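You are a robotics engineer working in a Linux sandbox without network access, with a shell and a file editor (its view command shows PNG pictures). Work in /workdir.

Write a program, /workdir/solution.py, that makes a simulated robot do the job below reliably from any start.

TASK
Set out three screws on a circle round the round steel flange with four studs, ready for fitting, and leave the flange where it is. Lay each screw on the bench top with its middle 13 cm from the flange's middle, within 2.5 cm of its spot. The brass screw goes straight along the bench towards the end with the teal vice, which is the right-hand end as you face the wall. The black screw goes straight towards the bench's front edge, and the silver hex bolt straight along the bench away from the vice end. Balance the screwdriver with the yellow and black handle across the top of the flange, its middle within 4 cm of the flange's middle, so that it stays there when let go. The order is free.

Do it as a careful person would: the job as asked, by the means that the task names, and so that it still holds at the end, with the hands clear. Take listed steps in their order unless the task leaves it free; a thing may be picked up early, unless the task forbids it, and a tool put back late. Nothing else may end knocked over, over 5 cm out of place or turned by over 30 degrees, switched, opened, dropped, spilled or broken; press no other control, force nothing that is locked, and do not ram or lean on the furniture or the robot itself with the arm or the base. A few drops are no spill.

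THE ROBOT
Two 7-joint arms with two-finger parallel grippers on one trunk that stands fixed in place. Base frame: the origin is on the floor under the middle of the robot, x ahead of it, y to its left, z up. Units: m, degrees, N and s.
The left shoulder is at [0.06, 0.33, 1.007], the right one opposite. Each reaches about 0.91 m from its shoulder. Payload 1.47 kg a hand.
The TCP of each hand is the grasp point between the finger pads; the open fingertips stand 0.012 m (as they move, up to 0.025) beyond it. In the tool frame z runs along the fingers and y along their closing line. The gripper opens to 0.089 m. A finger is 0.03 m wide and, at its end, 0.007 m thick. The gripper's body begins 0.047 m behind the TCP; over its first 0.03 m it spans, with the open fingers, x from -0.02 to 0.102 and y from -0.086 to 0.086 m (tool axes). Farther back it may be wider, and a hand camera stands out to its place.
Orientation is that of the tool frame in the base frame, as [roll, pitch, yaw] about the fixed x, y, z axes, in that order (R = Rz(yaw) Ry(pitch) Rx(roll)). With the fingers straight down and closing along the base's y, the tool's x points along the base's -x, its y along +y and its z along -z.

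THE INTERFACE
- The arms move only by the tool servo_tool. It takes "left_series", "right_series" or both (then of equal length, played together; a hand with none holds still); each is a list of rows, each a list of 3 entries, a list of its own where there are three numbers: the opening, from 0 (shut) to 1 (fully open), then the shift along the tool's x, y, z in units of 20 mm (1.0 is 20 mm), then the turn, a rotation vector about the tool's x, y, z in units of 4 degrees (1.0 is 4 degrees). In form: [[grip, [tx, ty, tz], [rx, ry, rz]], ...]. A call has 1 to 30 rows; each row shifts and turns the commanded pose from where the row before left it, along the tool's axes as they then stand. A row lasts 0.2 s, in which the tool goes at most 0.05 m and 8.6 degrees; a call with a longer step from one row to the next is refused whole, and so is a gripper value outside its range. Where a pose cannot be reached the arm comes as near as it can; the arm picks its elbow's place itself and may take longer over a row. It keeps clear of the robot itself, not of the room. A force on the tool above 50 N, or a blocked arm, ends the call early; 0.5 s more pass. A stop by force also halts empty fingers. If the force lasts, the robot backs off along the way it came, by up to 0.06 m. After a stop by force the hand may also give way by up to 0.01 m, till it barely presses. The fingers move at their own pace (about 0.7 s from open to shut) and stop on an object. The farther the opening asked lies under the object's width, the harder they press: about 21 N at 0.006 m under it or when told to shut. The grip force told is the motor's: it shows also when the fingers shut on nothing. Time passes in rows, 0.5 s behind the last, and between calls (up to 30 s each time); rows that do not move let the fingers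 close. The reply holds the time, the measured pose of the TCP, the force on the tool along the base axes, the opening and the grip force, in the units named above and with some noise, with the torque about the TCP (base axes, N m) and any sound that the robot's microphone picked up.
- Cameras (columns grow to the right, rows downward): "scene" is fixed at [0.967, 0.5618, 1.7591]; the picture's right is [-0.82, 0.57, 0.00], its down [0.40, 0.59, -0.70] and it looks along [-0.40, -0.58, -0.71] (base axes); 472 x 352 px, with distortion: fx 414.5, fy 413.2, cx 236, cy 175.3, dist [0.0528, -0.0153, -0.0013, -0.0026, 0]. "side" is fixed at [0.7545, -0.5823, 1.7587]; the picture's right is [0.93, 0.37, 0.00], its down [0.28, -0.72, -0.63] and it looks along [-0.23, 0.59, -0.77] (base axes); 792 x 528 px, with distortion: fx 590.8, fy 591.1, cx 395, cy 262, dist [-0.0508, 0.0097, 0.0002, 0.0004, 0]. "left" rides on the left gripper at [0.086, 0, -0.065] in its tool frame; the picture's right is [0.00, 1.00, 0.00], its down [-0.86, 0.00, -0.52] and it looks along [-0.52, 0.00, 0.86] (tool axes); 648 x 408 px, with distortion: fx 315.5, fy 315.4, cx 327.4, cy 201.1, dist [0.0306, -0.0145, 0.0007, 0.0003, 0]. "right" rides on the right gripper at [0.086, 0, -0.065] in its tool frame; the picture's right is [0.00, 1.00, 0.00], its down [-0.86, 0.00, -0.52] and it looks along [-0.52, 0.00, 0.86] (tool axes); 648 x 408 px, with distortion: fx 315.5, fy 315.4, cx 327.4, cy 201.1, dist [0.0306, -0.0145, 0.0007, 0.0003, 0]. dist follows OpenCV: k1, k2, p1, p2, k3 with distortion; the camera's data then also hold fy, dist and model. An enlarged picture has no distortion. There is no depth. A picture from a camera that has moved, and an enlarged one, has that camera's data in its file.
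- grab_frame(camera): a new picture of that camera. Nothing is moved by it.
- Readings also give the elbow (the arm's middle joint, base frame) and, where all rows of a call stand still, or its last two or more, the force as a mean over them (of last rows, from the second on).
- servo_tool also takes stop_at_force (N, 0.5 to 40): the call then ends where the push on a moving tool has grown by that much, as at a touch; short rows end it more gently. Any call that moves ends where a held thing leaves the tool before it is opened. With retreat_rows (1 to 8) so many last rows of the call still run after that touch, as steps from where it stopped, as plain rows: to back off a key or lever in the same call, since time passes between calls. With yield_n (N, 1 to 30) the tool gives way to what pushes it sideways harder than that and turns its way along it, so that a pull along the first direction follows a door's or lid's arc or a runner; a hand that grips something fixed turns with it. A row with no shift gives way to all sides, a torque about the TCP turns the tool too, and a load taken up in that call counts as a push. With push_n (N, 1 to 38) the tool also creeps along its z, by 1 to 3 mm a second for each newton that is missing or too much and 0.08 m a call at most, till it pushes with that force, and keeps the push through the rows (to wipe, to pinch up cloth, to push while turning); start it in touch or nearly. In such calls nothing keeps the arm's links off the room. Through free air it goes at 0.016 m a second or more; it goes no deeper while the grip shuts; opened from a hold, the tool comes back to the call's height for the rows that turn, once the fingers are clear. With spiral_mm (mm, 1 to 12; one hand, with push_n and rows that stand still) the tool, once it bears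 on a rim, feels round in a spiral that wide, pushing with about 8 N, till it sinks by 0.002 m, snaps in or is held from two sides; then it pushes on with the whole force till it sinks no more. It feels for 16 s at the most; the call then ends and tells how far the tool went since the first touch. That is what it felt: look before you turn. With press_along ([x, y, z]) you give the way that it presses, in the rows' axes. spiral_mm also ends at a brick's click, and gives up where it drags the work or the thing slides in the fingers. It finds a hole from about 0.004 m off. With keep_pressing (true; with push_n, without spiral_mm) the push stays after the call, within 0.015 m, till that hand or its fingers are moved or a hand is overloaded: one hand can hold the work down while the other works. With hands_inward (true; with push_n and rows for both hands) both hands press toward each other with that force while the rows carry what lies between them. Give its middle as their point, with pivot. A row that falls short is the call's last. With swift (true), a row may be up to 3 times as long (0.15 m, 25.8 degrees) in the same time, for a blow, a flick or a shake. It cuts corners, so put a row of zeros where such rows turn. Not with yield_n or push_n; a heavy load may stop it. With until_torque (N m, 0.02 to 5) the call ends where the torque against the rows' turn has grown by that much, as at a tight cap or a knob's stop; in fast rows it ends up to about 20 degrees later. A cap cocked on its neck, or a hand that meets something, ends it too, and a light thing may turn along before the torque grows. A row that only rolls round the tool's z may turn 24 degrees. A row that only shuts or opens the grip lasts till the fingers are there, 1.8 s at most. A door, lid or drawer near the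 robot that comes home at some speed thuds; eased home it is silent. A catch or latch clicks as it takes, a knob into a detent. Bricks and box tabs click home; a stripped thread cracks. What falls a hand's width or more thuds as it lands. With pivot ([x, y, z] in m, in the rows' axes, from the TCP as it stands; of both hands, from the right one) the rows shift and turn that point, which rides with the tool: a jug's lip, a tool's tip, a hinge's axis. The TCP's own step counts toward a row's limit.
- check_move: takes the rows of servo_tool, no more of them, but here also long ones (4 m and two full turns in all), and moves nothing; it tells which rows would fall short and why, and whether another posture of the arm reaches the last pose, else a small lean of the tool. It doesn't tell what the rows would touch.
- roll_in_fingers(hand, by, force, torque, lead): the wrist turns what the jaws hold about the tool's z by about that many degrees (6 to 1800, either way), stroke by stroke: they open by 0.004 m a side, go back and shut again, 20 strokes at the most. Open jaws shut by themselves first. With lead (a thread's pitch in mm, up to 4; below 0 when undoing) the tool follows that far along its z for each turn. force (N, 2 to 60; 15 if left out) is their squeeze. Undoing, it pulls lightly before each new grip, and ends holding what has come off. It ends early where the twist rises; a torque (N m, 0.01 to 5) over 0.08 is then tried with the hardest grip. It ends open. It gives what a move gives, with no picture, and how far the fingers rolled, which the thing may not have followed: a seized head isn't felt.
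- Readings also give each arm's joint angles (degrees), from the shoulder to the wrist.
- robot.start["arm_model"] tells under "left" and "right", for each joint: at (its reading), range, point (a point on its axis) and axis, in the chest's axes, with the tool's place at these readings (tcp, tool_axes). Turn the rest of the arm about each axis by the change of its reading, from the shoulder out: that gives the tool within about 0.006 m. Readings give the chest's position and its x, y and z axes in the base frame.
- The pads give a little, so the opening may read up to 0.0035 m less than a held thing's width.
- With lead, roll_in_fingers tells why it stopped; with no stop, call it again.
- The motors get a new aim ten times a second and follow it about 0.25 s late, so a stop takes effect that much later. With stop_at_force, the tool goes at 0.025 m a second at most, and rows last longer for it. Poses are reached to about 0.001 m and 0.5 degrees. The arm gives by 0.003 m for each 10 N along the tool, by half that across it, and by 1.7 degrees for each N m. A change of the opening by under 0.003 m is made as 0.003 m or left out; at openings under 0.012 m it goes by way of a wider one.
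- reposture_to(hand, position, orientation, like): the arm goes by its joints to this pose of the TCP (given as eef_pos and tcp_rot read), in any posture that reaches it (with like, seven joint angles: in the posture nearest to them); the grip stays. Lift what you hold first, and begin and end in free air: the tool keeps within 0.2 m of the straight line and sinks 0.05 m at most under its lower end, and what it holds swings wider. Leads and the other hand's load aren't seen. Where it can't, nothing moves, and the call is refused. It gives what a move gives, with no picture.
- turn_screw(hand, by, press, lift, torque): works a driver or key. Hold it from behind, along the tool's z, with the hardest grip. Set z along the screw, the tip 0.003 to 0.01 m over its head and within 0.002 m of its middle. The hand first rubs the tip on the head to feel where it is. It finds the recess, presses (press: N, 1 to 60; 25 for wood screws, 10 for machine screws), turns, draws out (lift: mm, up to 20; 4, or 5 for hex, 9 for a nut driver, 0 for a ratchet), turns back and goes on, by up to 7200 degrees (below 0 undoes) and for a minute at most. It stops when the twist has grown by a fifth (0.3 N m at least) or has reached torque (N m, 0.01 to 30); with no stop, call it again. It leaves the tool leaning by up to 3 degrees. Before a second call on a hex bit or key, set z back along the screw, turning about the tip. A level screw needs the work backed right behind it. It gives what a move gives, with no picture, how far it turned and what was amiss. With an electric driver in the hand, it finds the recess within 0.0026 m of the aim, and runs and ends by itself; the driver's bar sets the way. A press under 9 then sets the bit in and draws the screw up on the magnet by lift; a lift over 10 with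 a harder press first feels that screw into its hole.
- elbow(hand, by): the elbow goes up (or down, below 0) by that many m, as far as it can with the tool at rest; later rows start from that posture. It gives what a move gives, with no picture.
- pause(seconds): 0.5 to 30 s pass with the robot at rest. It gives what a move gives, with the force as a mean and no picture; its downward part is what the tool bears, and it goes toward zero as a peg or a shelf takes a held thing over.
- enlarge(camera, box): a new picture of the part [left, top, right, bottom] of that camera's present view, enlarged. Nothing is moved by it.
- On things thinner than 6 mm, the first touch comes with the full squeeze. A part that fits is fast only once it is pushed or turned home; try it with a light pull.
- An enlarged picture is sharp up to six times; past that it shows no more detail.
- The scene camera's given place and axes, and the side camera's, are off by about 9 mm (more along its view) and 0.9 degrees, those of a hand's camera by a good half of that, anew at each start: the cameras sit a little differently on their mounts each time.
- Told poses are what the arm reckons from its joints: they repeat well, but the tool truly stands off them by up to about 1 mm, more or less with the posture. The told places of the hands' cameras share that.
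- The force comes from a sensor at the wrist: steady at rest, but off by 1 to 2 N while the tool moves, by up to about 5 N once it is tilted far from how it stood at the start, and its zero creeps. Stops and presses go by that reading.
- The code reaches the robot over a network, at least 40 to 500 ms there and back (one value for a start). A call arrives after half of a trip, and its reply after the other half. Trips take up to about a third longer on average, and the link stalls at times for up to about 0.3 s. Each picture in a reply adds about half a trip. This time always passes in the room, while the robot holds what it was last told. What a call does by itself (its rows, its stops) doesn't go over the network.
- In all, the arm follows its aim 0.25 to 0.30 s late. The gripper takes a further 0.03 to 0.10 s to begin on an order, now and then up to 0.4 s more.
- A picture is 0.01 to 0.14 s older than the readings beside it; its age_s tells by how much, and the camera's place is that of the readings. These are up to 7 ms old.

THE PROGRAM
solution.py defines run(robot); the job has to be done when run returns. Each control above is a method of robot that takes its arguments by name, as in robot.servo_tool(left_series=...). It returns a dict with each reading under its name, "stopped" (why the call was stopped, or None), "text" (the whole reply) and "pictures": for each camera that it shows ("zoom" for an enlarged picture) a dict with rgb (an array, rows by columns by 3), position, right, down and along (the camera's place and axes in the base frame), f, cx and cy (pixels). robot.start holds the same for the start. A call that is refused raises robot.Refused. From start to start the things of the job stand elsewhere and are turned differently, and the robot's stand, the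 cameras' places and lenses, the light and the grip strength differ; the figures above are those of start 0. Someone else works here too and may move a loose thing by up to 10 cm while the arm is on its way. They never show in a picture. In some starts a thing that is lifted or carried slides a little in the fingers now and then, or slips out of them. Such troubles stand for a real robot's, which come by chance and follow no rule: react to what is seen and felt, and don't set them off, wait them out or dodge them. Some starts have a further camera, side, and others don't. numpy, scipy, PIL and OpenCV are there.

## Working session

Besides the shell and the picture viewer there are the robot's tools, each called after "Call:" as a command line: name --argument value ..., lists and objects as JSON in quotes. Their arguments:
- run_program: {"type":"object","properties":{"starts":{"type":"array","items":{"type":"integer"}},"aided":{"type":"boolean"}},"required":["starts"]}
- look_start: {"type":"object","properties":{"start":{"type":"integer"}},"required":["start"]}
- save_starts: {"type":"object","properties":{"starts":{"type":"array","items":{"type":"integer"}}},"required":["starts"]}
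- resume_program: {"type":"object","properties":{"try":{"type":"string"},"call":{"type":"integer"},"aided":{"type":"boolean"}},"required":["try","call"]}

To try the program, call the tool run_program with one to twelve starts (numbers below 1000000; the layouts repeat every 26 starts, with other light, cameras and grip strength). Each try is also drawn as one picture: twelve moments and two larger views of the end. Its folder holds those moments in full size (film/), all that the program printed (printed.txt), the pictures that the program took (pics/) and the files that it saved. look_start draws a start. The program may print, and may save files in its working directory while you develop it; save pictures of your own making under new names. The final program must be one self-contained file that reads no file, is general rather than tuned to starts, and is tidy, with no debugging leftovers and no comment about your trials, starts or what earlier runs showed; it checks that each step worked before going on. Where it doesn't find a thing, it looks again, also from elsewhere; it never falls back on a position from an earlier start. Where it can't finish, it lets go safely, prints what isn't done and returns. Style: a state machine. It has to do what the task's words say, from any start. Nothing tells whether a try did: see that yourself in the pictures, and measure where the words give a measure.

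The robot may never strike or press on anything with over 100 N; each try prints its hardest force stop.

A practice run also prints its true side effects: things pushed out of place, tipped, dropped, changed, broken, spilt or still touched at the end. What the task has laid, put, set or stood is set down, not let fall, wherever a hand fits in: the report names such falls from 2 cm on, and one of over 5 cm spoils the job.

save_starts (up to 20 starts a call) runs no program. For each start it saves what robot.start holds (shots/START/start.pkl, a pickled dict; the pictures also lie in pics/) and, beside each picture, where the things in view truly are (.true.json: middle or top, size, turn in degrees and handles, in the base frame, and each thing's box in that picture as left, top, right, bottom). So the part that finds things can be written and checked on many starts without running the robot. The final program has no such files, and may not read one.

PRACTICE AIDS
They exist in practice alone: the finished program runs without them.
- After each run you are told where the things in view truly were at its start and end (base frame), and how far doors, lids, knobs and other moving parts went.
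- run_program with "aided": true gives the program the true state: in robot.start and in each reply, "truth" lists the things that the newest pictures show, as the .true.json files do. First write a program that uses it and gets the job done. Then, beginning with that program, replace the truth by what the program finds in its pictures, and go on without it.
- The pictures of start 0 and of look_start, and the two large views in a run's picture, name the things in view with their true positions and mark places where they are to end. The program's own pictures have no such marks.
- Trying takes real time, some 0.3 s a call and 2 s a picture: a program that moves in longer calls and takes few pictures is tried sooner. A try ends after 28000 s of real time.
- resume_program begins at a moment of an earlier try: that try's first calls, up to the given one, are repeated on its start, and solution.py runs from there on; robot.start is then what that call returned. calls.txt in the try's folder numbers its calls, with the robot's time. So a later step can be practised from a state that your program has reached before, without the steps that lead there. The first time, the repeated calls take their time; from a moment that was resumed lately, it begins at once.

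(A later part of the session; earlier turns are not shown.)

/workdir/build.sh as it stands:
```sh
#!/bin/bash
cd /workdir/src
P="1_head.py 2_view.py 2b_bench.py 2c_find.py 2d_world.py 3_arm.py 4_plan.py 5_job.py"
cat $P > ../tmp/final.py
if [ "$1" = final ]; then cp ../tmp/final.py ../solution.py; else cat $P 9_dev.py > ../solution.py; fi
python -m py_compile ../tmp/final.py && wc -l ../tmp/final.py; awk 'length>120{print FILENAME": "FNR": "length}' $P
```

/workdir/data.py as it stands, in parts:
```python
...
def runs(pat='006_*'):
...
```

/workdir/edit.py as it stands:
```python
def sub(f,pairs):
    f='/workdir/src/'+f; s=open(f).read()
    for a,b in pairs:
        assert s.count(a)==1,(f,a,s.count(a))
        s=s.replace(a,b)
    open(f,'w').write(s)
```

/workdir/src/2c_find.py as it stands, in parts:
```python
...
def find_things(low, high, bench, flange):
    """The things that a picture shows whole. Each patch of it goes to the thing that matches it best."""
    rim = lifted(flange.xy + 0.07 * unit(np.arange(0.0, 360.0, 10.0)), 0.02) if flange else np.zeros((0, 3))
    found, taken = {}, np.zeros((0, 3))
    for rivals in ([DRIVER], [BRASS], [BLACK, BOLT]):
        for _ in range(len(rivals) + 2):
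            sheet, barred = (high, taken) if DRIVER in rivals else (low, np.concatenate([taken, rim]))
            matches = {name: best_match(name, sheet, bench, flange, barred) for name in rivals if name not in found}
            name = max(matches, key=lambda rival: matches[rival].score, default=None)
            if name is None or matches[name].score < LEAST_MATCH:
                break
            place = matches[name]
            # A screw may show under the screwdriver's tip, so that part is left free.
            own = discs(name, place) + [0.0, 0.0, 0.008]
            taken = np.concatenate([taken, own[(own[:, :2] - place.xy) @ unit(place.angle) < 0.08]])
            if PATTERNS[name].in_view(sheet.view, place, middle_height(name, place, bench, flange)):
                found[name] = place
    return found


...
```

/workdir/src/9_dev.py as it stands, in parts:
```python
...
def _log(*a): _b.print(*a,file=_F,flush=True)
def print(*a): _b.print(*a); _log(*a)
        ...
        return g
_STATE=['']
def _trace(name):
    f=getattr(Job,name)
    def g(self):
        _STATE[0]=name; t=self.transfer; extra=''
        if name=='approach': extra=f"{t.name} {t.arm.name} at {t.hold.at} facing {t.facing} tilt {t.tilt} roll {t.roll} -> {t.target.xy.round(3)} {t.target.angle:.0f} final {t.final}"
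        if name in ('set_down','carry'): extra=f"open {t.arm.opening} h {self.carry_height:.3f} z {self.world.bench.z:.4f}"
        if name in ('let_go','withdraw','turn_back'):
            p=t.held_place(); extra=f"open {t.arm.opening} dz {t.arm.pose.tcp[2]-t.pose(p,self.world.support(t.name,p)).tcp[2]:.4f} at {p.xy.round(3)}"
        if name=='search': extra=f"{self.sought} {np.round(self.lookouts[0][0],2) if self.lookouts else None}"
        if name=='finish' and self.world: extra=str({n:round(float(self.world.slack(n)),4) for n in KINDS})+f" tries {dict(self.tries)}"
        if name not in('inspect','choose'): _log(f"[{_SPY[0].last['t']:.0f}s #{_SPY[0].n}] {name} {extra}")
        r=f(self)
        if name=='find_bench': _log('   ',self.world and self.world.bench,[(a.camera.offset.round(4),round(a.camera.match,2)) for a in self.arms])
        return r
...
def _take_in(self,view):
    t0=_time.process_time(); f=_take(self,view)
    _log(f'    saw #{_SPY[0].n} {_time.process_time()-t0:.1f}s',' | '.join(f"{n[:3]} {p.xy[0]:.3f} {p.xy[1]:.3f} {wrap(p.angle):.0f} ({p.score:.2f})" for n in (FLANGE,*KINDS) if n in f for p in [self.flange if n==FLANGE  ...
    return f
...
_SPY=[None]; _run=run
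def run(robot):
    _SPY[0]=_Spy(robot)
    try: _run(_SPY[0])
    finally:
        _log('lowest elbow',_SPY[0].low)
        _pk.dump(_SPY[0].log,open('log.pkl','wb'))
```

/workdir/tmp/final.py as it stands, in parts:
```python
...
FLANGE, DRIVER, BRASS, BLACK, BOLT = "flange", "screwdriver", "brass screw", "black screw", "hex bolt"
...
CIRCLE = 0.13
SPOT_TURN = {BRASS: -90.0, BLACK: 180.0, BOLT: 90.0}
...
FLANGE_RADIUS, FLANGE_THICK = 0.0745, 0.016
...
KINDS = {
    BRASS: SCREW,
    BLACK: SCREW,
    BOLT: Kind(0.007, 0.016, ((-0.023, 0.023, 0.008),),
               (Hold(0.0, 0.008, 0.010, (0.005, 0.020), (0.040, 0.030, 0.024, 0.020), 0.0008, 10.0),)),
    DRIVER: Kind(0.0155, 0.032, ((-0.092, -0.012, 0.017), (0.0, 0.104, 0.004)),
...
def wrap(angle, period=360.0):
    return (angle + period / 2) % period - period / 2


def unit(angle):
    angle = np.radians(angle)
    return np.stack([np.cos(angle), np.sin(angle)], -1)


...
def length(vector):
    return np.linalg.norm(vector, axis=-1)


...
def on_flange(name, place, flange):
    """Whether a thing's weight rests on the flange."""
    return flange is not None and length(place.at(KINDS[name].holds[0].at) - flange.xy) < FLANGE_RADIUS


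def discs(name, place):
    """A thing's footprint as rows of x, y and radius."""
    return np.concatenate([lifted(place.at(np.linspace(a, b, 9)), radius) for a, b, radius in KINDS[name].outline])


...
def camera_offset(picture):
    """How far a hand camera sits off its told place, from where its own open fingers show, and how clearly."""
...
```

View /workdir/runs/007_start14/film.png

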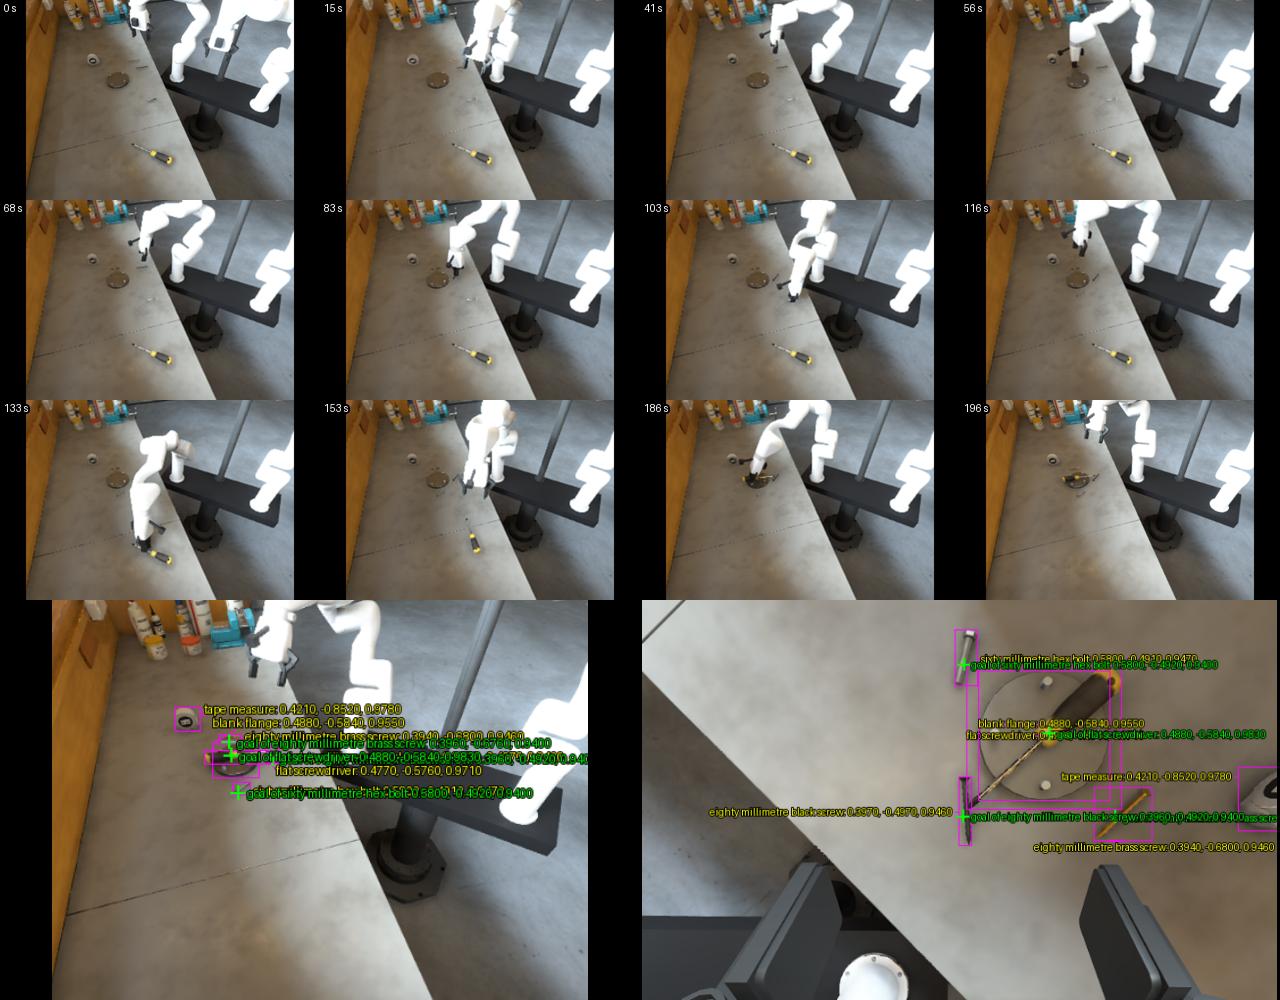

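```bash
cd /workdir && export OMP_NUM_THREADS=1 OPENBLAS_NUM_THREADS=1 && cat > tmp/cal.py <<'E'
import sys; sys.path.insert(0,'/workdir'); sys.path.insert(0,'/workdir/tmp')
from final import *
from data import runs
for e in runs(sys.argv[1]):
    o,m=camera_offset(e['pic']); print(e['id'],e['cam'],e['state'],(o*1000).round(1),round(m,2),e['read'][e['cam']+'_opening'])
E
python tmp/cal.py '007_*'; cat tmp/common.py; ls tmp
```

```text
007_0#2 left survey [3.3 3.8 5.5] 0.42 0.0888
007_0#4 left survey [ 5.7 -1.8 -2.7] 0.28 0.0888
007_0#6 right survey [-0.5 -0.2 -0.4] 0.41 0.0888
007_0#8 right survey [-4.  -2.4 -9.5] 0.38 0.0888
007_0#10 left search [3.1 3.3 5.4] 0.35 0.0888
007_0#13 right search [-0.4 -0.1 -0.1] 0.58 0.0888
007_0#16 left search [3.3 3.7 5.7] 0.58 0.0888
007_0#18 left search [3.4 3.6 5.7] 0.47 0.0888
007_0#21 right search [-0.5 -0.2 -0.4] 0.59 0.0888
007_0#24 left search [3.3 3.8 5.6] 0.55 0.0888
007_0#28 right aim [-0.4 -0.1 -0.1] 0.54 0.0888
007_0#40 right search [-0.4 -0.1 -0.2] 0.67 0.0888
007_0#42 right search [-0.4 -0.1 -0.3] 0.69 0.0888
007_0#45 right aim [-0.4 -0.1 -0.3] 0.62 0.0888
007_0#57 right search [-0.4 -0.1 -0.1] 0.66 0.0888
007_0#61 left aim [3.3 3.7 5.6] 0.52 0.0888
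007_0#62 left aim [3.3 3.7 5.6] 0.52 0.0888
007_0#74 left search [3.3 3.8 5.6] 0.6 0.0888
007_0#77 left aim [ -3.   -1.2 -11.3] 0.34 0.0888
007_0#78 left aim [ -2.9  -1.1 -10.9] 0.33 0.0888
007_0#87 left search [3.4 3.8 5.7] 0.62 0.0888
007_0#89 left search [ 12.6  -1.1 -17.8] 0.21 0.0888
007_0#92 left aim [1.  2.  0.8] 0.45 0.0888
007_0#93 left aim [1.  2.  0.8] 0.45 0.0888
007_0#105 left search [3.4 3.8 5. ] 0.62 0.0884
007_0#107 left search [3.3 3.8 4.9] 0.63 0.0884
007_14#2 left survey [-4.1 -3.3  6.6] 0.26 0.0888
007_14#4 left survey [-3.  -2.  -1.5] 0.34 0.0888
007_14#6 right survey [-2.5 -2.9 -8.5] 0.33 0.0888
007_14#8 right survey [-2.5 -3.  -9.1] 0.38 0.0888
007_14#10 right search [ 1.1 -0.7  0.1] 0.69 0.0888
007_14#12 right search [ 0.9 -1.  -0.5] 0.5 0.0888
007_14#14 right search [ 1.3 -0.7  0.1] 0.49 0.0888
007_14#16 right search [ 1.1 -0.7  0.2] 0.67 0.0888
007_14#19 right aim [ 1.1 -0.7  0.2] 0.67 0.0888
007_14#31 right search [ 1.3 -0.7  0. ] 0.69 0.0888
007_14#34 right aim [ 1.3 -0.8 -0.3] 0.63 0.0888
007_14#35 right aim [ 1.3 -0.8 -0.2] 0.63 0.0888
007_14#47 right search [ 1.1 -0.7 -0.3] 0.69 0.0888
007_14#50 right aim [ 1.3 -0.9 -0.4] 0.62 0.0888
007_14#51 right aim [ 1.3 -0.9 -0.4] 0.62 0.0888
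007_14#63 right search [ 1.1 -0.7  0.1] 0.69 0.0888
007_14#66 right aim [ 1.  -0.9 -0.1] 0.63 0.0888
007_14#78 right search [ 1.1 -0.7 -0.2] 0.7 0.0888
007_14#80 right search [ -2.9  -3.2 -10.2] 0.31 0.0888
007_14#82 right search [ 0.7 -1.  -1. ] 0.53 0.0888
007_14#84 right search [-1.1 -2.2 -5.3] 0.4 0.0888
007_14#86 right search [ -5.2  -5.2 -17. ] 0.34 0.0888
007_14#89 right aim [ 1.1 -0.7 -0.3] 0.65 0.0888
007_14#102 right search [ 1.1 -0.7  0.1] 0.7 0.0888
007_14#104 right search [ 1.1 -0.7  0.1] 0.69 0.0888
import sys,time,itertools,random; sys.path.insert(0,'/workdir')
from data import *
BENCH_DEPTH=0.56
exec(''.join(open('/workdir/src/'+f).read() for f in ('1_head.py','2_view.py','2b_bench.py','2c_find.py')))
np.set_printoptions(suppress=True,linewidth=200)
import os
def entries(pat):
    """hand pictures with open fingers, calibrated views, true bench"""
    for run,es in itertools.groupby(runs(pat),lambda e:e['run']):
        es=[e for e in es if e['cam'] in('left','right')]
        cf=f'/workdir/runs/{run}/cal.pkl'
        if not os.path.exists(cf):
            cal={}
            for h in('left','right'):
                fits=[camera_offset(e['pic']) for e in es if e['cam']==h and e['read'][h+'_opening']>0.088]
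                o,q=max(fits,key=lambda f:f[1]) if fits else (0,0); cal[h]=o if q>0.45 else np.zeros(3)
            pickle.dump(cal,open(cf,'wb'))
        cal=pickle.load(open(cf,'rb'))
        for e in es:
            if e['read'][e['cam']+'_opening']<0.088: continue
            t=e['truth']['workbench']; a=wrap(t['yaw']+180)
            e['bench']=Bench(0.94,a,np.array(t['top'][:2])@unit(a)-0.326); e['view']=View(e['pic'],True,cal[e['cam']])
            yield e
def visible(e,name):
    """share of the thing that shows"""
    if name not in e['truth']: return 0
    t=e['truth'][name]; c=np.array(t['centre']); v=e['view']
    if name=='flange': pts=lifted(c[:2]+0.0745*unit(np.arange(0,360,20.)),0.956)
    else:
        a,b={'screwdriver':(-0.107,0.04),'hex bolt':(-.03,.03)}.get(name,(-.042,.042))
        pts=lifted(c[:2]+np.linspace(a,b,10)[:,None]*unit(t['yaw']),c[2])
    px=v.project(pts).astype(np.float32)
    return float((cv2.remap(v.clear,px[None],None,cv2.INTER_LINEAR)>250).mean())
__pycache__
a.png
b.png
benchtest.py
c.png
cal.py
clut.py
common.py
crops.py
d.png
e.png
exp1.py
final.py
fing.py
full.pkl
full.py
lay.py
plantest.py
reach14.py
rep.py
scores.py
sheets.py
show.py
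showbad.py
tape.py
x.png
y.png
```

```bash
cd /workdir && cat mont.py && cat > tmp/pics.py <<'E'
import sys; sys.path.insert(0,'/workdir')
import pickle,cv2,numpy as np
from mont import mont
ims=[]
for a in sys.argv[1:]:
    run,ns=a.split(':'); ns=[int(n) for n in ns.split(',')] if ns else None
    for e in pickle.load(open(f'/workdir/runs/{run}/log.pkl','rb')):
        if ns is None or e['n'] in ns:
            im=np.ascontiguousarray(cv2.imdecode(e['pic']['rgb'],1)[...,::-1]); cv2.putText(im,f"{run}#{e['n']} {e['cam']} {e['state']}",(5,18),0,0.6,(0,255,0),2); ims.append(im)
c=2 if len(ims)<=6 else 3
while len(ims)%c: ims.append(np.zeros_like(ims[0]))
o=np.vstack([np.hstack(ims[i:i+c]) for i in range(0,len(ims),c)])
if o.shape[1]>1500: o=cv2.resize(o,None,fx=1500/o.shape[1],fy=1500/o.shape[1],interpolation=cv2.INTER_AREA)
cv2.imwrite('/workdir/tmp/a.png',o)
E
python tmp/pics.py 007_start14:80,82,84,86 007_start0:2,4
```

```text
import pickle, sys, numpy as np, cv2
def mont(ims, cols, w=None):
    if w: ims=[cv2.resize(i,(w,int(i.shape[0]*w/i.shape[1])),interpolation=cv2.INTER_AREA) for i in ims]
    H=max(i.shape[0] for i in ims); W=max(i.shape[1] for i in ims)
    rows=(len(ims)+cols-1)//cols
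    o=np.zeros((rows*H,cols*W,3),np.uint8)
    for k,i in enumerate(ims): o[k//cols*H:k//cols*H+i.shape[0],k%cols*W:k%cols*W+i.shape[1]]=i
    return o
if __name__=='__main__':
    cam=sys.argv[1]; cols=int(sys.argv[2]); w=int(sys.argv[3]); ims=[]
    for s in sys.argv[5:]:
        d=pickle.load(open(f'shots/{s}/start.pkl','rb'))
        if cam not in d['pictures']: continue
        i=np.ascontiguousarray(d['pictures'][cam]['rgb'][:,:,::-1]); cv2.putText(i,s,(5,22),0,0.8,(0,255,0),2); ims.append(i)
    cv2.imwrite(sys.argv[4],mont(ims,cols,w))
```

View /workdir/tmp/a.png

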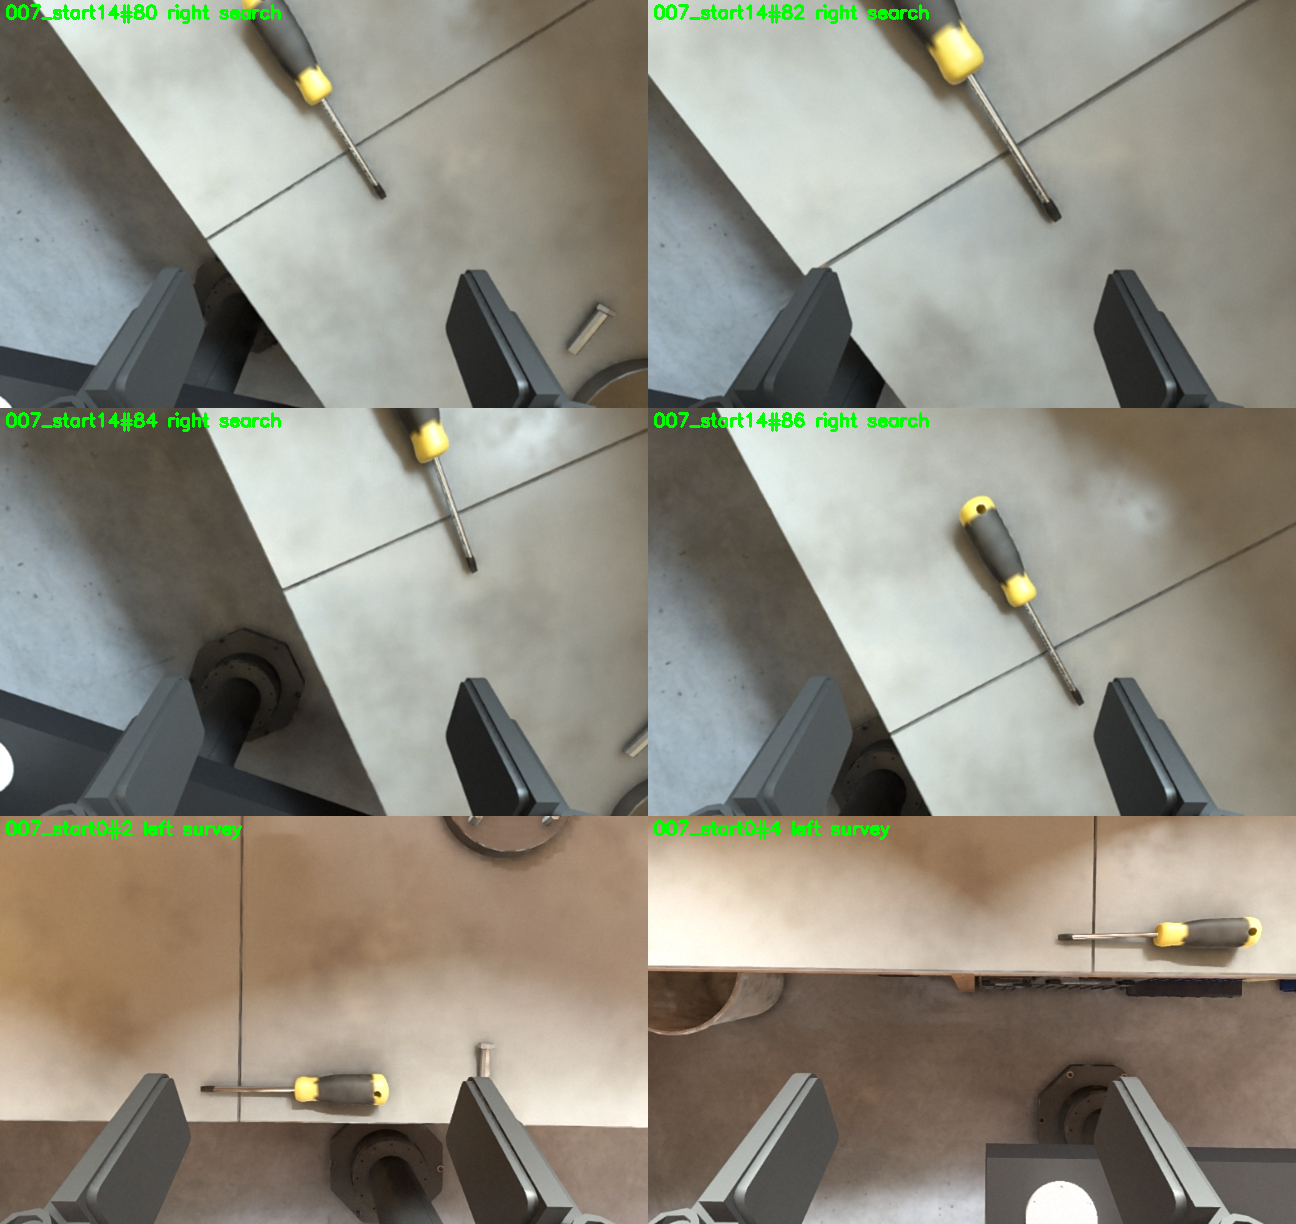

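```bash
cd /workdir && ls runs/007_start0 runs/007_start0/* | head -60; cat runs/007_start0/printed.txt; grep -c "left the tool" runs/00[1-6]*/log.txt 2>/dev/null | grep -v ":0"
```

```text
runs/007_start0/calls.txt
runs/007_start0/film.png
runs/007_start0/log.pkl
runs/007_start0/log.txt
runs/007_start0/printed.txt
runs/007_start0/solution.py

runs/007_start0:
calls.txt
film
film.png
log.pkl
log.txt
pics
printed.txt
solution.py

runs/007_start0/film:
00_0s.png
01_29s.png
02_41s.png
03_63s.png
04_86s.png
05_97s.png
06_116s.png
07_133s.png
08_165s.png
09_198s.png
10_222s.png
11_247s.png

runs/007_start0/pics:
000_left.json
000_left.png
000_right.json
000_right.png
000_scene.json
000_scene.png
000_side.json
000_side.png
003_left.json
003_left.png
005_left.json
005_left.png
008_right.json
008_right.png
010_right.json
010_right.png
013_left.json
013_left.png
017_right.json
017_right.png
021_left.json
021_left.png
024_left.json
024_left.png
028_right.json
028_right.png
032_left.json
032_left.png
runs/006_start14/log.txt:2
runs/006_start2/log.txt:2
```

```bash
cd /workdir && ls runs; sed -n 78,104p runs/007_start0/calls.txt | cut -c1-260; grep -h -B3 -A3 "left the tool" runs/006_start2/log.txt | cut -c1-200; grep -h "approach scr" runs/006_*/log.txt | cut -c1-150
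```

```text
003_start0
004_start0
005_start14
005_start3
005_start7
006_start14
006_start15
006_start19
006_start2
006_start20
006_start22
006_start23
006_start24
006_start3
006_start4
006_start6
006_start9
007_start0
007_start14
78 178.8 s grab_frame
79 180.7 s servo_tool
80 182.0 s servo_tool
81 187.8 s servo_tool
82 188.9 s servo_tool
83 190.6 s servo_tool
84 192.2 s servo_tool
85 193.8 s servo_tool
86 198.3 s servo_tool
87 198.7 s grab_frame
88 202.6 s servo_tool
89 203.0 s grab_frame
90 204.1 s check_move
91 208.3 s servo_tool
92 208.7 s grab_frame
93 209.6 s grab_frame
94 211.8 s servo_tool
95 213.1 s servo_tool
96 219.1 s servo_tool
97 220.2 s servo_tool
98 221.9 s servo_tool
99 223.6 s servo_tool
100 228.1 s servo_tool
101 232.1 s servo_tool
102 233.6 s servo_tool
103 235.1 s servo_tool
104 238.0 s servo_tool
  touch True 0.0015
  opening 0.0331
[139s #70] carry q [11.5, 36.0, -45.9, 79.0, 46.4, 76.9, -96.0] elbow [0.265, 0.327, 1.223]
      STOPPED stopped in row 4 (left hand): the held thing left the tool; the commanded pose is now the measured one
      truth 140.4 servo screwdriver [0.654, 0.511, 0.955] -> [0.654, 0.505, 0.955] 123.0 0
  carried False 0.0
[140s #71] let_go 
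--
  opening 0.0328
[211s #105] carry q [8.2, 20.5, 23.1, 94.5, 6.0, 59.3, -64.3] elbow [0.2039, -0.289, 1.2639]
      truth 213.0 servo screwdriver [0.564, 0.037, 0.956] -> [0.564, 0.037, 0.995] 91.0 4
      STOPPED stopped in row 7 (right hand): the held thing left the tool; the commanded pose is now the measured one
      truth 215.0 servo screwdriver [0.564, 0.037, 0.995] -> [0.597, 0.009, 0.955] 74.0 0
  carried False 0.0
[215s #107] let_go 
[103s #60] approach screwdriver right facing 180.0 tilt 20.0 roll -30.0 -> [ 0.477 -0.573] 135 final True
[132s #75] approach screwdriver right facing 180.0 tilt 20.0 roll -30.0 -> [ 0.477 -0.573] 135 final True
[162s #91] approach screwdriver right facing 180.0 tilt 25.0 roll 0.0 -> [ 0.477 -0.573] 135 final True
[119s #62] approach screwdriver left facing 180.0 tilt 25.0 roll 0.0 -> [0.731 0.262] 180 final True
[105s #60] approach screwdriver left facing 180.0 tilt 15.0 roll 0.0 -> [0.538 0.493] -135 final True
[124s #63] approach screwdriver left facing 180.0 tilt 20.0 roll 0.0 -> [0.565 0.038] 90 final False
[155s #78] approach screwdriver left facing 180.0 tilt 15.0 roll 0.0 -> [0.565 0.038] 90 final False
[158s #81] approach screwdriver left facing 180.0 tilt 25.0 roll 0.0 -> [0.565 0.038] 90 final False
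[195s #98] approach screwdriver right facing 0.0 tilt 15.0 roll 0.0 -> [ 0.741 -0.162] 360 final True
[221s #112] approach screwdriver right facing 0.0 tilt 15.0 roll 0.0 -> [ 0.741 -0.162] 360 final True
[119s #65] approach screwdriver left facing 180.0 tilt 30.0 roll 10.0 -> [0.744 0.23 ] 450 final True
[118s #61] approach screwdriver left facing 180.0 tilt 15.0 roll 0.0 -> [0.615 0.044] 90 final False
[155s #78] approach screwdriver right facing 0.0 tilt 20.0 roll 0.0 -> [ 0.802 -0.256] 360 final True
[128s #61] approach screwdriver left facing 180.0 tilt 15.0 roll 0.0 -> [0.515 0.061] 90 final False
[173s #78] approach screwdriver right facing 0.0 tilt 40.0 roll 0.0 -> [ 0.841 -0.039] 360 final True
[106s #62] approach screwdriver left facing 180.0 tilt 25.0 roll 0.0 -> [ 0.647 -0.012] 180 final True
[113s #61] approach screwdriver left facing 0.0 tilt 25.0 roll 0.0 -> [0.695 0.032] 0 final False
[148s #78] approach screwdriver right facing 0.0 tilt 20.0 roll 0.0 -> [ 0.797 -0.218] 360 final True
[122s #61] approach screwdriver left facing 180.0 tilt 50.0 roll 0.0 -> [ 0.66  -0.147] 180 final True
[135s #65] approach screwdriver left facing 0.0 tilt 15.0 roll 0.0 -> [0.745 0.317] 0 final False
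[175s #81] approach screwdriver left facing 0.0 tilt 45.0 roll 0.0 -> [0.853 0.017] 360 final True
[116s #62] approach screwdriver left facing 180.0 tilt 50.0 roll 0.0 -> [0.798 0.023] -180 final True
```

```bash
cd /workdir && python tmp/pics.py 007_start0:45,89,18,92,61,107
```

```text
(no output)
```

View /workdir/tmp/a.png

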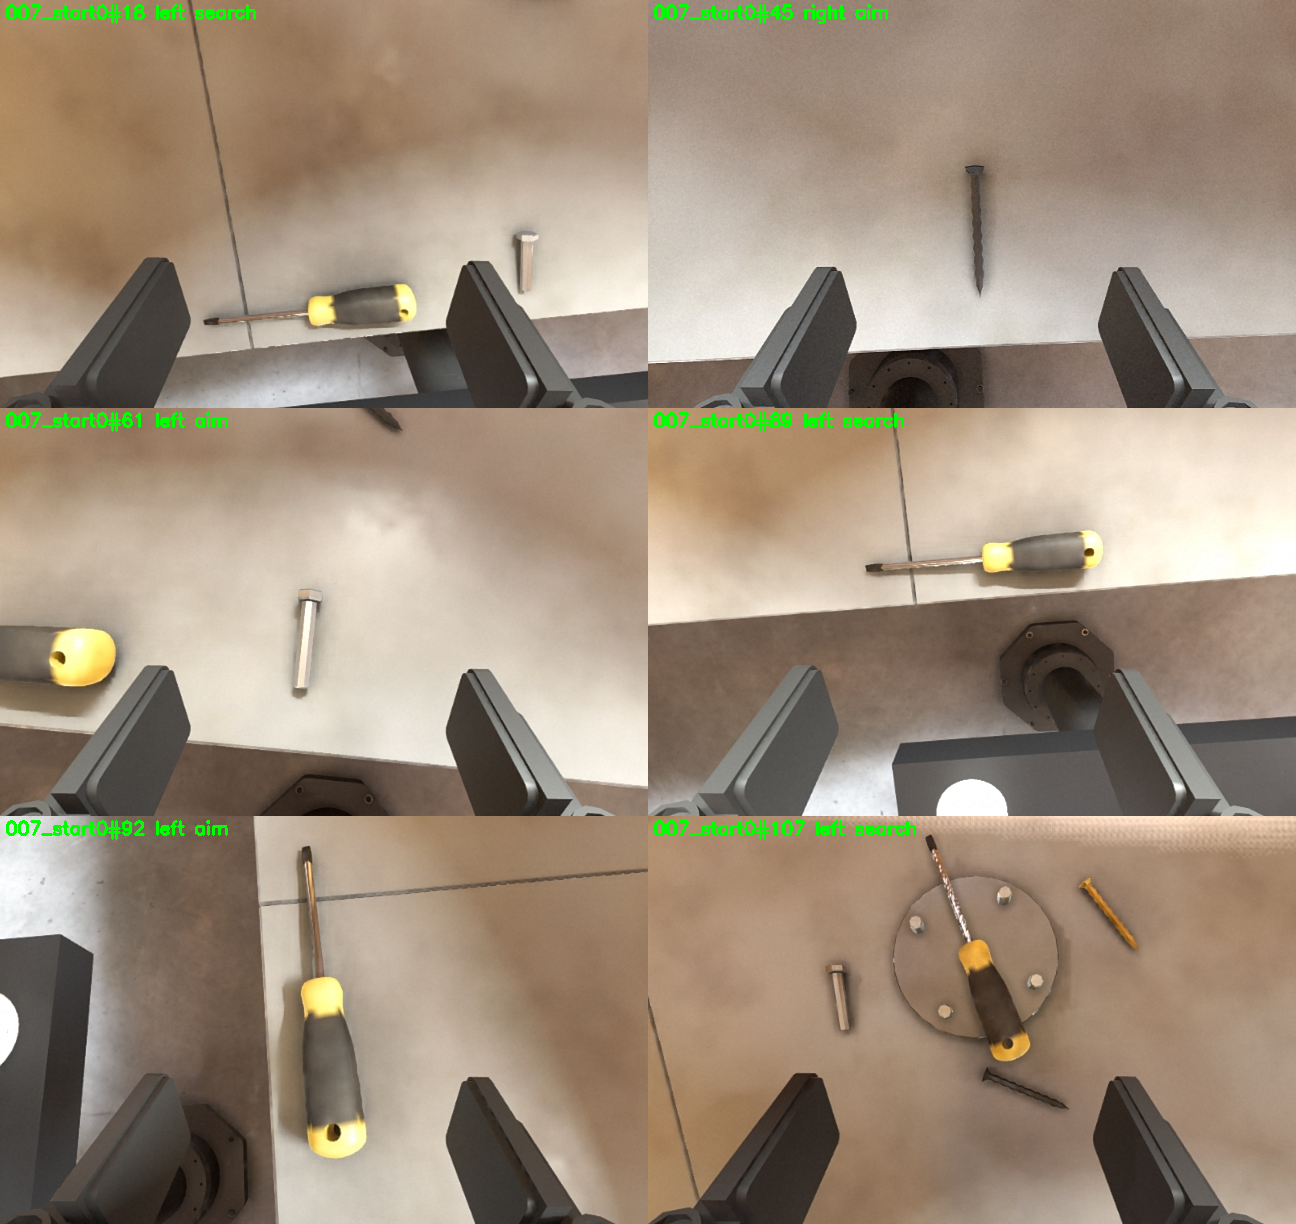

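```bash
cd /workdir && python - <<'E'
from edit import sub
sub('2c_find.py',[("""            # A screw may show under the screwdriver's tip, so that part is left free.
            own = discs(name, place) + [0.0, 0.0, 0.008]
            taken = np.concatenate([taken, own[(own[:, :2] - place.xy) @ unit(place.angle) < 0.08]])
""","""            own = discs(name, place) + [0.0, 0.0, 0.008]
            if on_flange(name, place, flange):
                # A screw may show under what overhangs the flange, so that part is left free.
                own = own[length(own[:, :2] - flange.xy) < FLANGE_RADIUS + 0.02]
            taken = np.concatenate([taken, own])
""")])
sub('9_dev.py',[("""    _log(f'    saw #""","""    T={n:t for k,t in _SPY[0].truth.items() for n in (FLANGE,*KINDS) if n in k}
    for n in f:
        p=self.flange if n==FLANGE else self.things[n]
        if n in T and (length(p.xy-T[n]['centre'][:2])>0.012 or abs(wrap(p.angle-T[n]['yaw'],{FLANGE:90,DRIVER:360}.get(n,180)))>10): _log('      WRONG',_STATE[0],n,p.xy.round(3),round(wrap(p.angle)),round(p.score,2),T[n]['centre'],T[n]['yaw'])
    _log(f'    saw #"""),
("""        _log('lowest elbow',_SPY[0].low)
""","""        _log('lowest elbow',_SPY[0].low)
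        T={n:t for k,t in _SPY[0].truth.items() for n in (FLANGE,*KINDS) if n in k}
        if len(T)==5:
            f=np.array(T[FLANGE]['centre'][:2]); a=round((_WB[0] or 0)/45)*45
            _log('RESULT',' '.join(f"{n[:3]} {1000*length(T[n]['centre'][:2]-f-(CIRCLE*unit(a+SPOT_TURN[n]) if n in SPOT_TURN else 0)):.0f}" for n in KINDS),'z',T[DRIVER]['centre'][2])
"""),
("""        if name=='find_bench': _log(""","""        if self.world: _WB[0]=self.world.bench.angle
        if name=='find_bench': _log("""),
("_STATE=['']\n","_STATE=['']; _WB=[0]\n")])
E
./build.sh
cat > rep.sh <<'E'
#!/bin/bash
for d in $(ls -dv /workdir/runs/$1); do echo "== $(basename $d): $(grep -a finish $d/log.txt | sed 's/ screw//g; s/hex //g; s/screwdriver/drv/g; s/{[^}]*} tries//' | tr -d "'") searches $(grep -ac '] search' $d/log.txt) $(grep -a RESULT $d/log.txt)"; grep -aE "WRONG|STOPPED|REFUSED|Not done|turn_back|check:|text:" $d/log.txt | cut -c1-${2:-150}; done
E
chmod +x rep.sh
```

```text
1196 ../tmp/final.py
```

Call:
run_program --starts '[53,54,55,56,57,58,59,60,61,62,63,64]' --aided true

```text
start 53: the program ran to its end; ended at 203 s after 100 calls; force stops 0; side effects: none; picture: runs/008_start53/film.png
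truly, at the start (base frame, m): eighty millimetre brass screw middle [0.583, -0.319, 0.947], turned 180.0 degrees; window workbench top [0.8, 0.25, 0.94], turned 180.0 degrees; eighty millimetre black screw middle [0.611, -0.214, 0.947], turned 180.0 degrees; sixty millimetre hex bolt middle [0.583, 0.24, 0.948], turned 180.0 degrees; flat screwdriver middle [0.634, 0.479, 0.955], turned 14.0 degrees; blank flange middle [0.813, -0.015, 0.955], turned 180.0 degrees
truly, at the end (base frame, m): eighty millimetre brass screw middle [0.814, -0.141, 0.946], turned -171.0 degrees; window workbench top [0.8, 0.25, 0.94], turned 180.0 degrees; eighty millimetre black screw middle [0.681, -0.009, 0.946], turned -131.0 degrees; sixty millimetre hex bolt middle [0.811, 0.119, 0.948], turned 159.0 degrees; flat screwdriver middle [0.825, -0.015, 0.971], turned 1.0 degrees; blank flange middle [0.813, -0.015, 0.955], turned 180.0 degrees

start 54: the program ran to its end; ended at 256 s after 120 calls; force stops 0; side effects: none; picture: runs/008_start54/film.png
truly, at the start (base frame, m): eighty millimetre brass screw middle [0.597, -0.343, 0.947], turned 180.0 degrees; window workbench top [0.8, 0.3, 0.94], turned 180.0 degrees; eighty millimetre black screw middle [0.567, -0.24, 0.947], turned 180.0 degrees; sixty millimetre hex bolt middle [0.578, 0.257, 0.948], turned 180.0 degrees; flat screwdriver middle [0.654, 0.511, 0.955], turned 124.0 degrees; blank flange middle [0.725, -0.162, 0.955], turned 180.0 degrees
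truly, at the end (base frame, m): eighty millimetre brass screw middle [0.721, -0.291, 0.946], turned 180.0 degrees; window workbench top [0.8, 0.3, 0.94], turned 180.0 degrees; eighty millimetre black screw middle [0.593, -0.158, 0.946], turned -130.0 degrees; sixty millimetre hex bolt middle [0.725, -0.032, 0.948], turned 150.0 degrees; flat screwdriver middle [0.742, -0.162, 0.971], turned -1.0 degrees; blank flange middle [0.725, -0.162, 0.955], turned 180.0 degrees

start 55: the program ran to its end; ended at 231 s after 107 calls; force stops 0; side effects: none; picture: runs/008_start55/film.png
truly, at the start (base frame, m): eighty millimetre brass screw middle [0.569, -0.357, 0.947], turned 180.0 degrees; window workbench top [0.8, 0.3, 0.94], turned 180.0 degrees; eighty millimetre black screw middle [0.549, -0.242, 0.947], turned 180.0 degrees; sixty millimetre hex bolt middle [0.531, 0.209, 0.948], turned 180.0 degrees; flat screwdriver middle [0.821, 0.279, 0.955], turned 5.0 degrees; blank flange middle [0.781, -0.218, 0.955], turned 180.0 degrees
truly, at the end (base frame, m): eighty millimetre brass screw middle [0.784, -0.354, 0.946], turned -160.0 degrees; window workbench top [0.8, 0.3, 0.94], turned 180.0 degrees; eighty millimetre black screw middle [0.652, -0.222, 0.946], turned -129.0 degrees; sixty millimetre hex bolt middle [0.782, -0.088, 0.947], turned -158.0 degrees; flat screwdriver middle [0.798, -0.219, 0.971], turned 1.0 degrees; blank flange middle [0.781, -0.218, 0.955], turned 180.0 degrees
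truly, parts that move: vice jaw slides from 0 (shut) to 80 (open) mm: 32 at the start, 32 to 32 on the way, 32 at the end; vice handle turns from 0 (shut) to 4800 (open) degrees: 1920 at the start, 1920 to 1920 on the way, 1920 at the end

start 56: the program ran to its end; ended at 155 s after 77 calls; force stops 0; side effects: none; picture: runs/008_start56/film.png
truly, at the start (base frame, m): eighty millimetre brass screw middle [0.571, -0.421, 0.947], turned 180.0 degrees; window workbench top [0.8, 0.25, 0.94], turned 180.0 degrees; eighty millimetre black screw middle [0.55, -0.351, 0.947], turned 180.0 degrees; sixty millimetre hex bolt middle [0.576, 0.121, 0.948], turned 180.0 degrees; flat screwdriver middle [0.68, 0.37, 0.955], turned -144.0 degrees; blank flange middle [0.676, -0.147, 0.955], turned 180.0 degrees; vice handle middle [0.471, -0.92, 0.988], turned to 1920.0 degrees (shut 0.0, open 4800.0); vice jaw middle [0.547, -0.92, 1.024], slid to 0.032 (shut 0.0, open 0.08)
truly, at the end (base frame, m): eighty millimetre brass screw middle [0.679, -0.278, 0.946], turned -170.0 degrees; window workbench top [0.8, 0.25, 0.94], turned 180.0 degrees; eighty millimetre black screw middle [0.548, -0.147, 0.947], turned -130.0 degrees; sixty millimetre hex bolt middle [0.676, -0.014, 0.948], turned 150.0 degrees; flat screwdriver middle [0.658, -0.149, 0.971], turned -179.0 degrees; blank flange middle [0.676, -0.147, 0.955], turned 180.0 degrees
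truly, parts that move: vice handle turns from 0 (shut) to 4800 (open) degrees: 1920 at the start, 1920 to 1920 on the way, 1920 at the end; vice jaw slides from 0 (shut) to 80 (open) mm: 32 at the start, 32 to 32 on the way, 32 at the end

start 57: the program ran to its end; ended at 206 s after 109 calls; force stops 0; side effects: none; picture: runs/008_start57/film.png
truly, at the start (base frame, m): eighty millimetre brass screw middle [0.576, -0.337, 0.947], turned 180.0 degrees; window workbench top [0.8, 0.2, 0.94], turned 180.0 degrees; eighty millimetre black screw middle [0.557, -0.261, 0.947], turned 180.0 degrees; sixty millimetre hex bolt middle [0.584, 0.228, 0.948], turned 180.0 degrees; flat screwdriver middle [0.579, 0.295, 0.955], turned -165.0 degrees; blank flange middle [0.778, 0.101, 0.955], turned 180.0 degrees
truly, at the end (base frame, m): eighty millimetre brass screw middle [0.777, -0.031, 0.946], turned -160.0 degrees; window workbench top [0.8, 0.2, 0.94], turned 180.0 degrees; eighty millimetre black screw middle [0.649, 0.1, 0.947], turned -130.0 degrees; sixty millimetre hex bolt middle [0.781, 0.23, 0.948], turned 170.0 degrees; flat screwdriver middle [0.763, 0.104, 0.971], turned 178.0 degrees; blank flange middle [0.778, 0.101, 0.955], turned 180.0 degrees

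start 58: the program ran to its end; ended at 241 s after 110 calls; force stops 0; side effects: none; picture: runs/008_start58/film.png
truly, at the start (base frame, m): eighty millimetre brass screw middle [0.58, -0.27, 0.947], turned -180.0 degrees; window workbench top [0.8, 0.25, 0.94], turned -180.0 degrees; eighty millimetre black screw middle [0.55, -0.142, 0.947], turned -180.0 degrees; sixty millimetre hex bolt middle [0.531, 0.279, 0.948], turned -180.0 degrees; flat screwdriver middle [0.583, 0.413, 0.955], turned 117.0 degrees; blank flange middle [0.837, 0.017, 0.955], turned -180.0 degrees
truly, at the end (base frame, m): eighty millimetre brass screw middle [0.838, -0.116, 0.946], turned -160.0 degrees; window workbench top [0.8, 0.25, 0.94], turned -180.0 degrees; eighty millimetre black screw middle [0.709, 0.017, 0.946], turned -130.0 degrees; sixty millimetre hex bolt middle [0.841, 0.149, 0.948], turned 170.0 degrees; flat screwdriver middle [0.849, 0.018, 0.971], turned 0.0 degrees; blank flange middle [0.837, 0.017, 0.955], turned -180.0 degrees

start 59: the program ran to its end; ended at 141 s after 76 calls; force stops 0; side effects: none; picture: runs/008_start59/film.png
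truly, at the start (base frame, m): eighty millimetre brass screw middle [0.547, 0.183, 0.947], turned -135.0 degrees; window workbench top [0.318, 0.742, 0.94], turned -135.0 degrees; eighty millimetre black screw middle [0.41, 0.32, 0.947], turned -135.0 degrees; sixty millimetre hex bolt middle [0.106, 0.587, 0.948], turned -135.0 degrees; flat screwdriver middle [0.248, 0.855, 0.955], turned 115.0 degrees; blank flange middle [0.317, 0.53, 0.955], turned -135.0 degrees
truly, at the end (base frame, m): eighty millimetre brass screw middle [0.407, 0.44, 0.946], turned -166.0 degrees; window workbench top [0.318, 0.742, 0.94], turned -135.0 degrees; eighty millimetre black screw middle [0.225, 0.441, 0.946], turned 174.0 degrees; sixty millimetre hex bolt middle [0.224, 0.623, 0.948], turned -115.0 degrees; flat screwdriver middle [0.329, 0.543, 0.971], turned 44.0 degrees; blank flange middle [0.317, 0.53, 0.955], turned -135.0 degrees
truly, parts that move: vice handle turns from 0 (shut) to 4800 (open) degrees: 1920 at the start, 1920 to 1920 on the way, 1920 at the end

start 60: the program ran to its end; ended at 167 s after 82 calls; force stops 0; side effects: none; picture: runs/008_start60/film.png
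truly, at the start (base frame, m): eighty millimetre brass screw middle [0.572, -0.33, 0.947], turned 180.0 degrees; window workbench top [0.8, 0.3, 0.94], turned 180.0 degrees; eighty millimetre black screw middle [0.551, -0.251, 0.947], turned 180.0 degrees; sixty millimetre hex bolt middle [0.574, 0.102, 0.948], turned 180.0 degrees; flat screwdriver middle [0.704, 0.291, 0.955], turned -86.0 degrees; blank flange middle [0.76, -0.094, 0.955], turned 180.0 degrees
truly, at the end (base frame, m): eighty millimetre brass screw middle [0.761, -0.222, 0.946], turned -170.0 degrees; window workbench top [0.8, 0.3, 0.94], turned 180.0 degrees; eighty millimetre black screw middle [0.634, -0.096, 0.946], turned -129.0 degrees; sixty millimetre hex bolt middle [0.761, 0.035, 0.948], turned 159.0 degrees; flat screwdriver middle [0.772, -0.092, 0.971], turned 0.0 degrees; blank flange middle [0.76, -0.094, 0.955], turned 180.0 degrees

start 61: the program ran to its end; ended at 222 s after 125 calls; force stops 0; side effects: none; picture: runs/008_start61/film.png
truly, at the start (base frame, m): eighty millimetre brass screw middle [0.59, -0.456, 0.947], turned 180.0 degrees; window workbench top [0.8, 0.2, 0.94], turned 180.0 degrees; eighty millimetre black screw middle [0.578, -0.229, 0.947], turned 180.0 degrees; sixty millimetre hex bolt middle [0.574, 0.053, 0.948], turned 180.0 degrees; flat screwdriver middle [0.544, 0.193, 0.955], turned 147.0 degrees; blank flange middle [0.814, 0.023, 0.955], turned 180.0 degrees; vice handle middle [0.471, -0.97, 0.988], turned to 1920.0 degrees (shut 0.0, open 4800.0)
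truly, at the end (base frame, m): eighty millimetre brass screw middle [0.813, -0.102, 0.947], turned -160.0 degrees; window workbench top [0.8, 0.2, 0.94], turned 180.0 degrees; eighty millimetre black screw middle [0.688, 0.022, 0.946], turned -130.0 degrees; sixty millimetre hex bolt middle [0.813, 0.153, 0.948], turned 170.0 degrees; flat screwdriver middle [0.797, 0.026, 0.971], turned 178.0 degrees; blank flange middle [0.814, 0.023, 0.955], turned 180.0 degrees
truly, parts that move: vice handle turns from 0 (shut) to 4800 (open) degrees: 1920 at the start, 1920 to 1920 on the way, 1920 at the end

start 62: the program ran to its end; ended at 286 s after 135 calls; force stops 0; side effects: none; picture: runs/008_start62/film.png
truly, at the start (base frame, m): eighty millimetre brass screw middle [0.517, -0.368, 0.947], turned 180.0 degrees; window workbench top [0.75, 0.2, 0.94], turned 180.0 degrees; eighty millimetre black screw middle [0.502, -0.232, 0.947], turned 180.0 degrees; sixty millimetre hex bolt middle [0.514, 0.215, 0.948], turned 180.0 degrees; flat screwdriver middle [0.754, 0.274, 0.955], turned 155.0 degrees; blank flange middle [0.677, -0.181, 0.955], turned 180.0 degrees
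truly, at the end (base frame, m): eighty millimetre brass screw middle [0.68, -0.312, 0.946], turned -180.0 degrees; window workbench top [0.75, 0.2, 0.94], turned 180.0 degrees; eighty millimetre black screw middle [0.547, -0.18, 0.947], turned -130.0 degrees; sixty millimetre hex bolt middle [0.676, -0.05, 0.948], turned 150.0 degrees; flat screwdriver middle [0.666, -0.18, 0.964], turned -179.0 degrees; blank flange middle [0.677, -0.181, 0.955], turned 180.0 degrees

start 63: the program ran to its end; ended at 226 s after 120 calls; force stops 0; side effects: none; picture: runs/008_start63/film.png
truly, at the start (base frame, m): eighty millimetre brass screw middle [0.579, -0.423, 0.947], turned 180.0 degrees; window workbench top [0.8, 0.2, 0.94], turned 180.0 degrees; eighty millimetre black screw middle [0.563, -0.282, 0.947], turned 180.0 degrees; sixty millimetre hex bolt middle [0.584, 0.064, 0.948], turned 180.0 degrees; flat screwdriver middle [0.54, 0.272, 0.955], turned -85.0 degrees; blank flange middle [0.825, -0.197, 0.955], turned 180.0 degrees; vice handle middle [0.471, -0.97, 0.988], turned to 1920.0 degrees (shut 0.0, open 4800.0); vice jaw middle [0.547, -0.97, 1.024], slid to 0.032 (shut 0.0, open 0.08)
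truly, at the end (base frame, m): eighty millimetre brass screw middle [0.826, -0.327, 0.946], turned -179.0 degrees; window workbench top [0.8, 0.2, 0.94], turned 180.0 degrees; eighty millimetre black screw middle [0.694, -0.196, 0.946], turned -130.0 degrees; sixty millimetre hex bolt middle [0.826, -0.068, 0.948], turned -160.0 degrees; flat screwdriver middle [0.84, -0.199, 0.971], turned -1.0 degrees; blank flange middle [0.825, -0.197, 0.955], turned 180.0 degrees
truly, parts that move: vice handle turns from 0 (shut) to 4800 (open) degrees: 1920 at the start, 1920 to 1920 on the way, 1920 at the end; vice jaw slides from 0 (shut) to 80 (open) mm: 32 at the start, 32 to 32 on the way, 32 at the end

start 64: the program ran to its end; ended at 177 s after 92 calls; force stops 0; side effects: none; picture: runs/008_start64/film.png
truly, at the start (base frame, m): eighty millimetre brass screw middle [0.542, -0.339, 0.947], turned 180.0 degrees; window workbench top [0.75, 0.3, 0.94], turned 180.0 degrees; eighty millimetre black screw middle [0.502, -0.262, 0.947], turned 180.0 degrees; sixty millimetre hex bolt middle [0.523, 0.084, 0.948], turned 180.0 degrees; flat screwdriver middle [0.796, 0.284, 0.955], turned -57.0 degrees; blank flange middle [0.709, 0.01, 0.955], turned 180.0 degrees
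truly, at the end (base frame, m): eighty millimetre brass screw middle [0.716, -0.121, 0.946], turned -160.0 degrees; window workbench top [0.75, 0.3, 0.94], turned 180.0 degrees; eighty millimetre black screw middle [0.581, 0.011, 0.947], turned -131.0 degrees; sixty millimetre hex bolt middle [0.706, 0.142, 0.947], turned 159.0 degrees; flat screwdriver middle [0.724, 0.011, 0.971], turned -2.0 degrees; blank flange middle [0.709, 0.01, 0.955], turned 180.0 degrees; vice jaw middle [0.497, -0.87, 1.024], slid to 0.032 (shut 0.0, open 0.08); vice handle middle [0.421, -0.87, 0.988], turned to 1920.0 degrees (shut 0.0, open 4800.0)
truly, parts that move: vice jaw slides from 0 (shut) to 80 (open) mm: 32 at the start, 32 to 32 on the way, 32 at the end; vice handle turns from 0 (shut) to 4800 (open) degrees: 1920 at the start, 1920 to 1920 on the way, 1920 at the end
```

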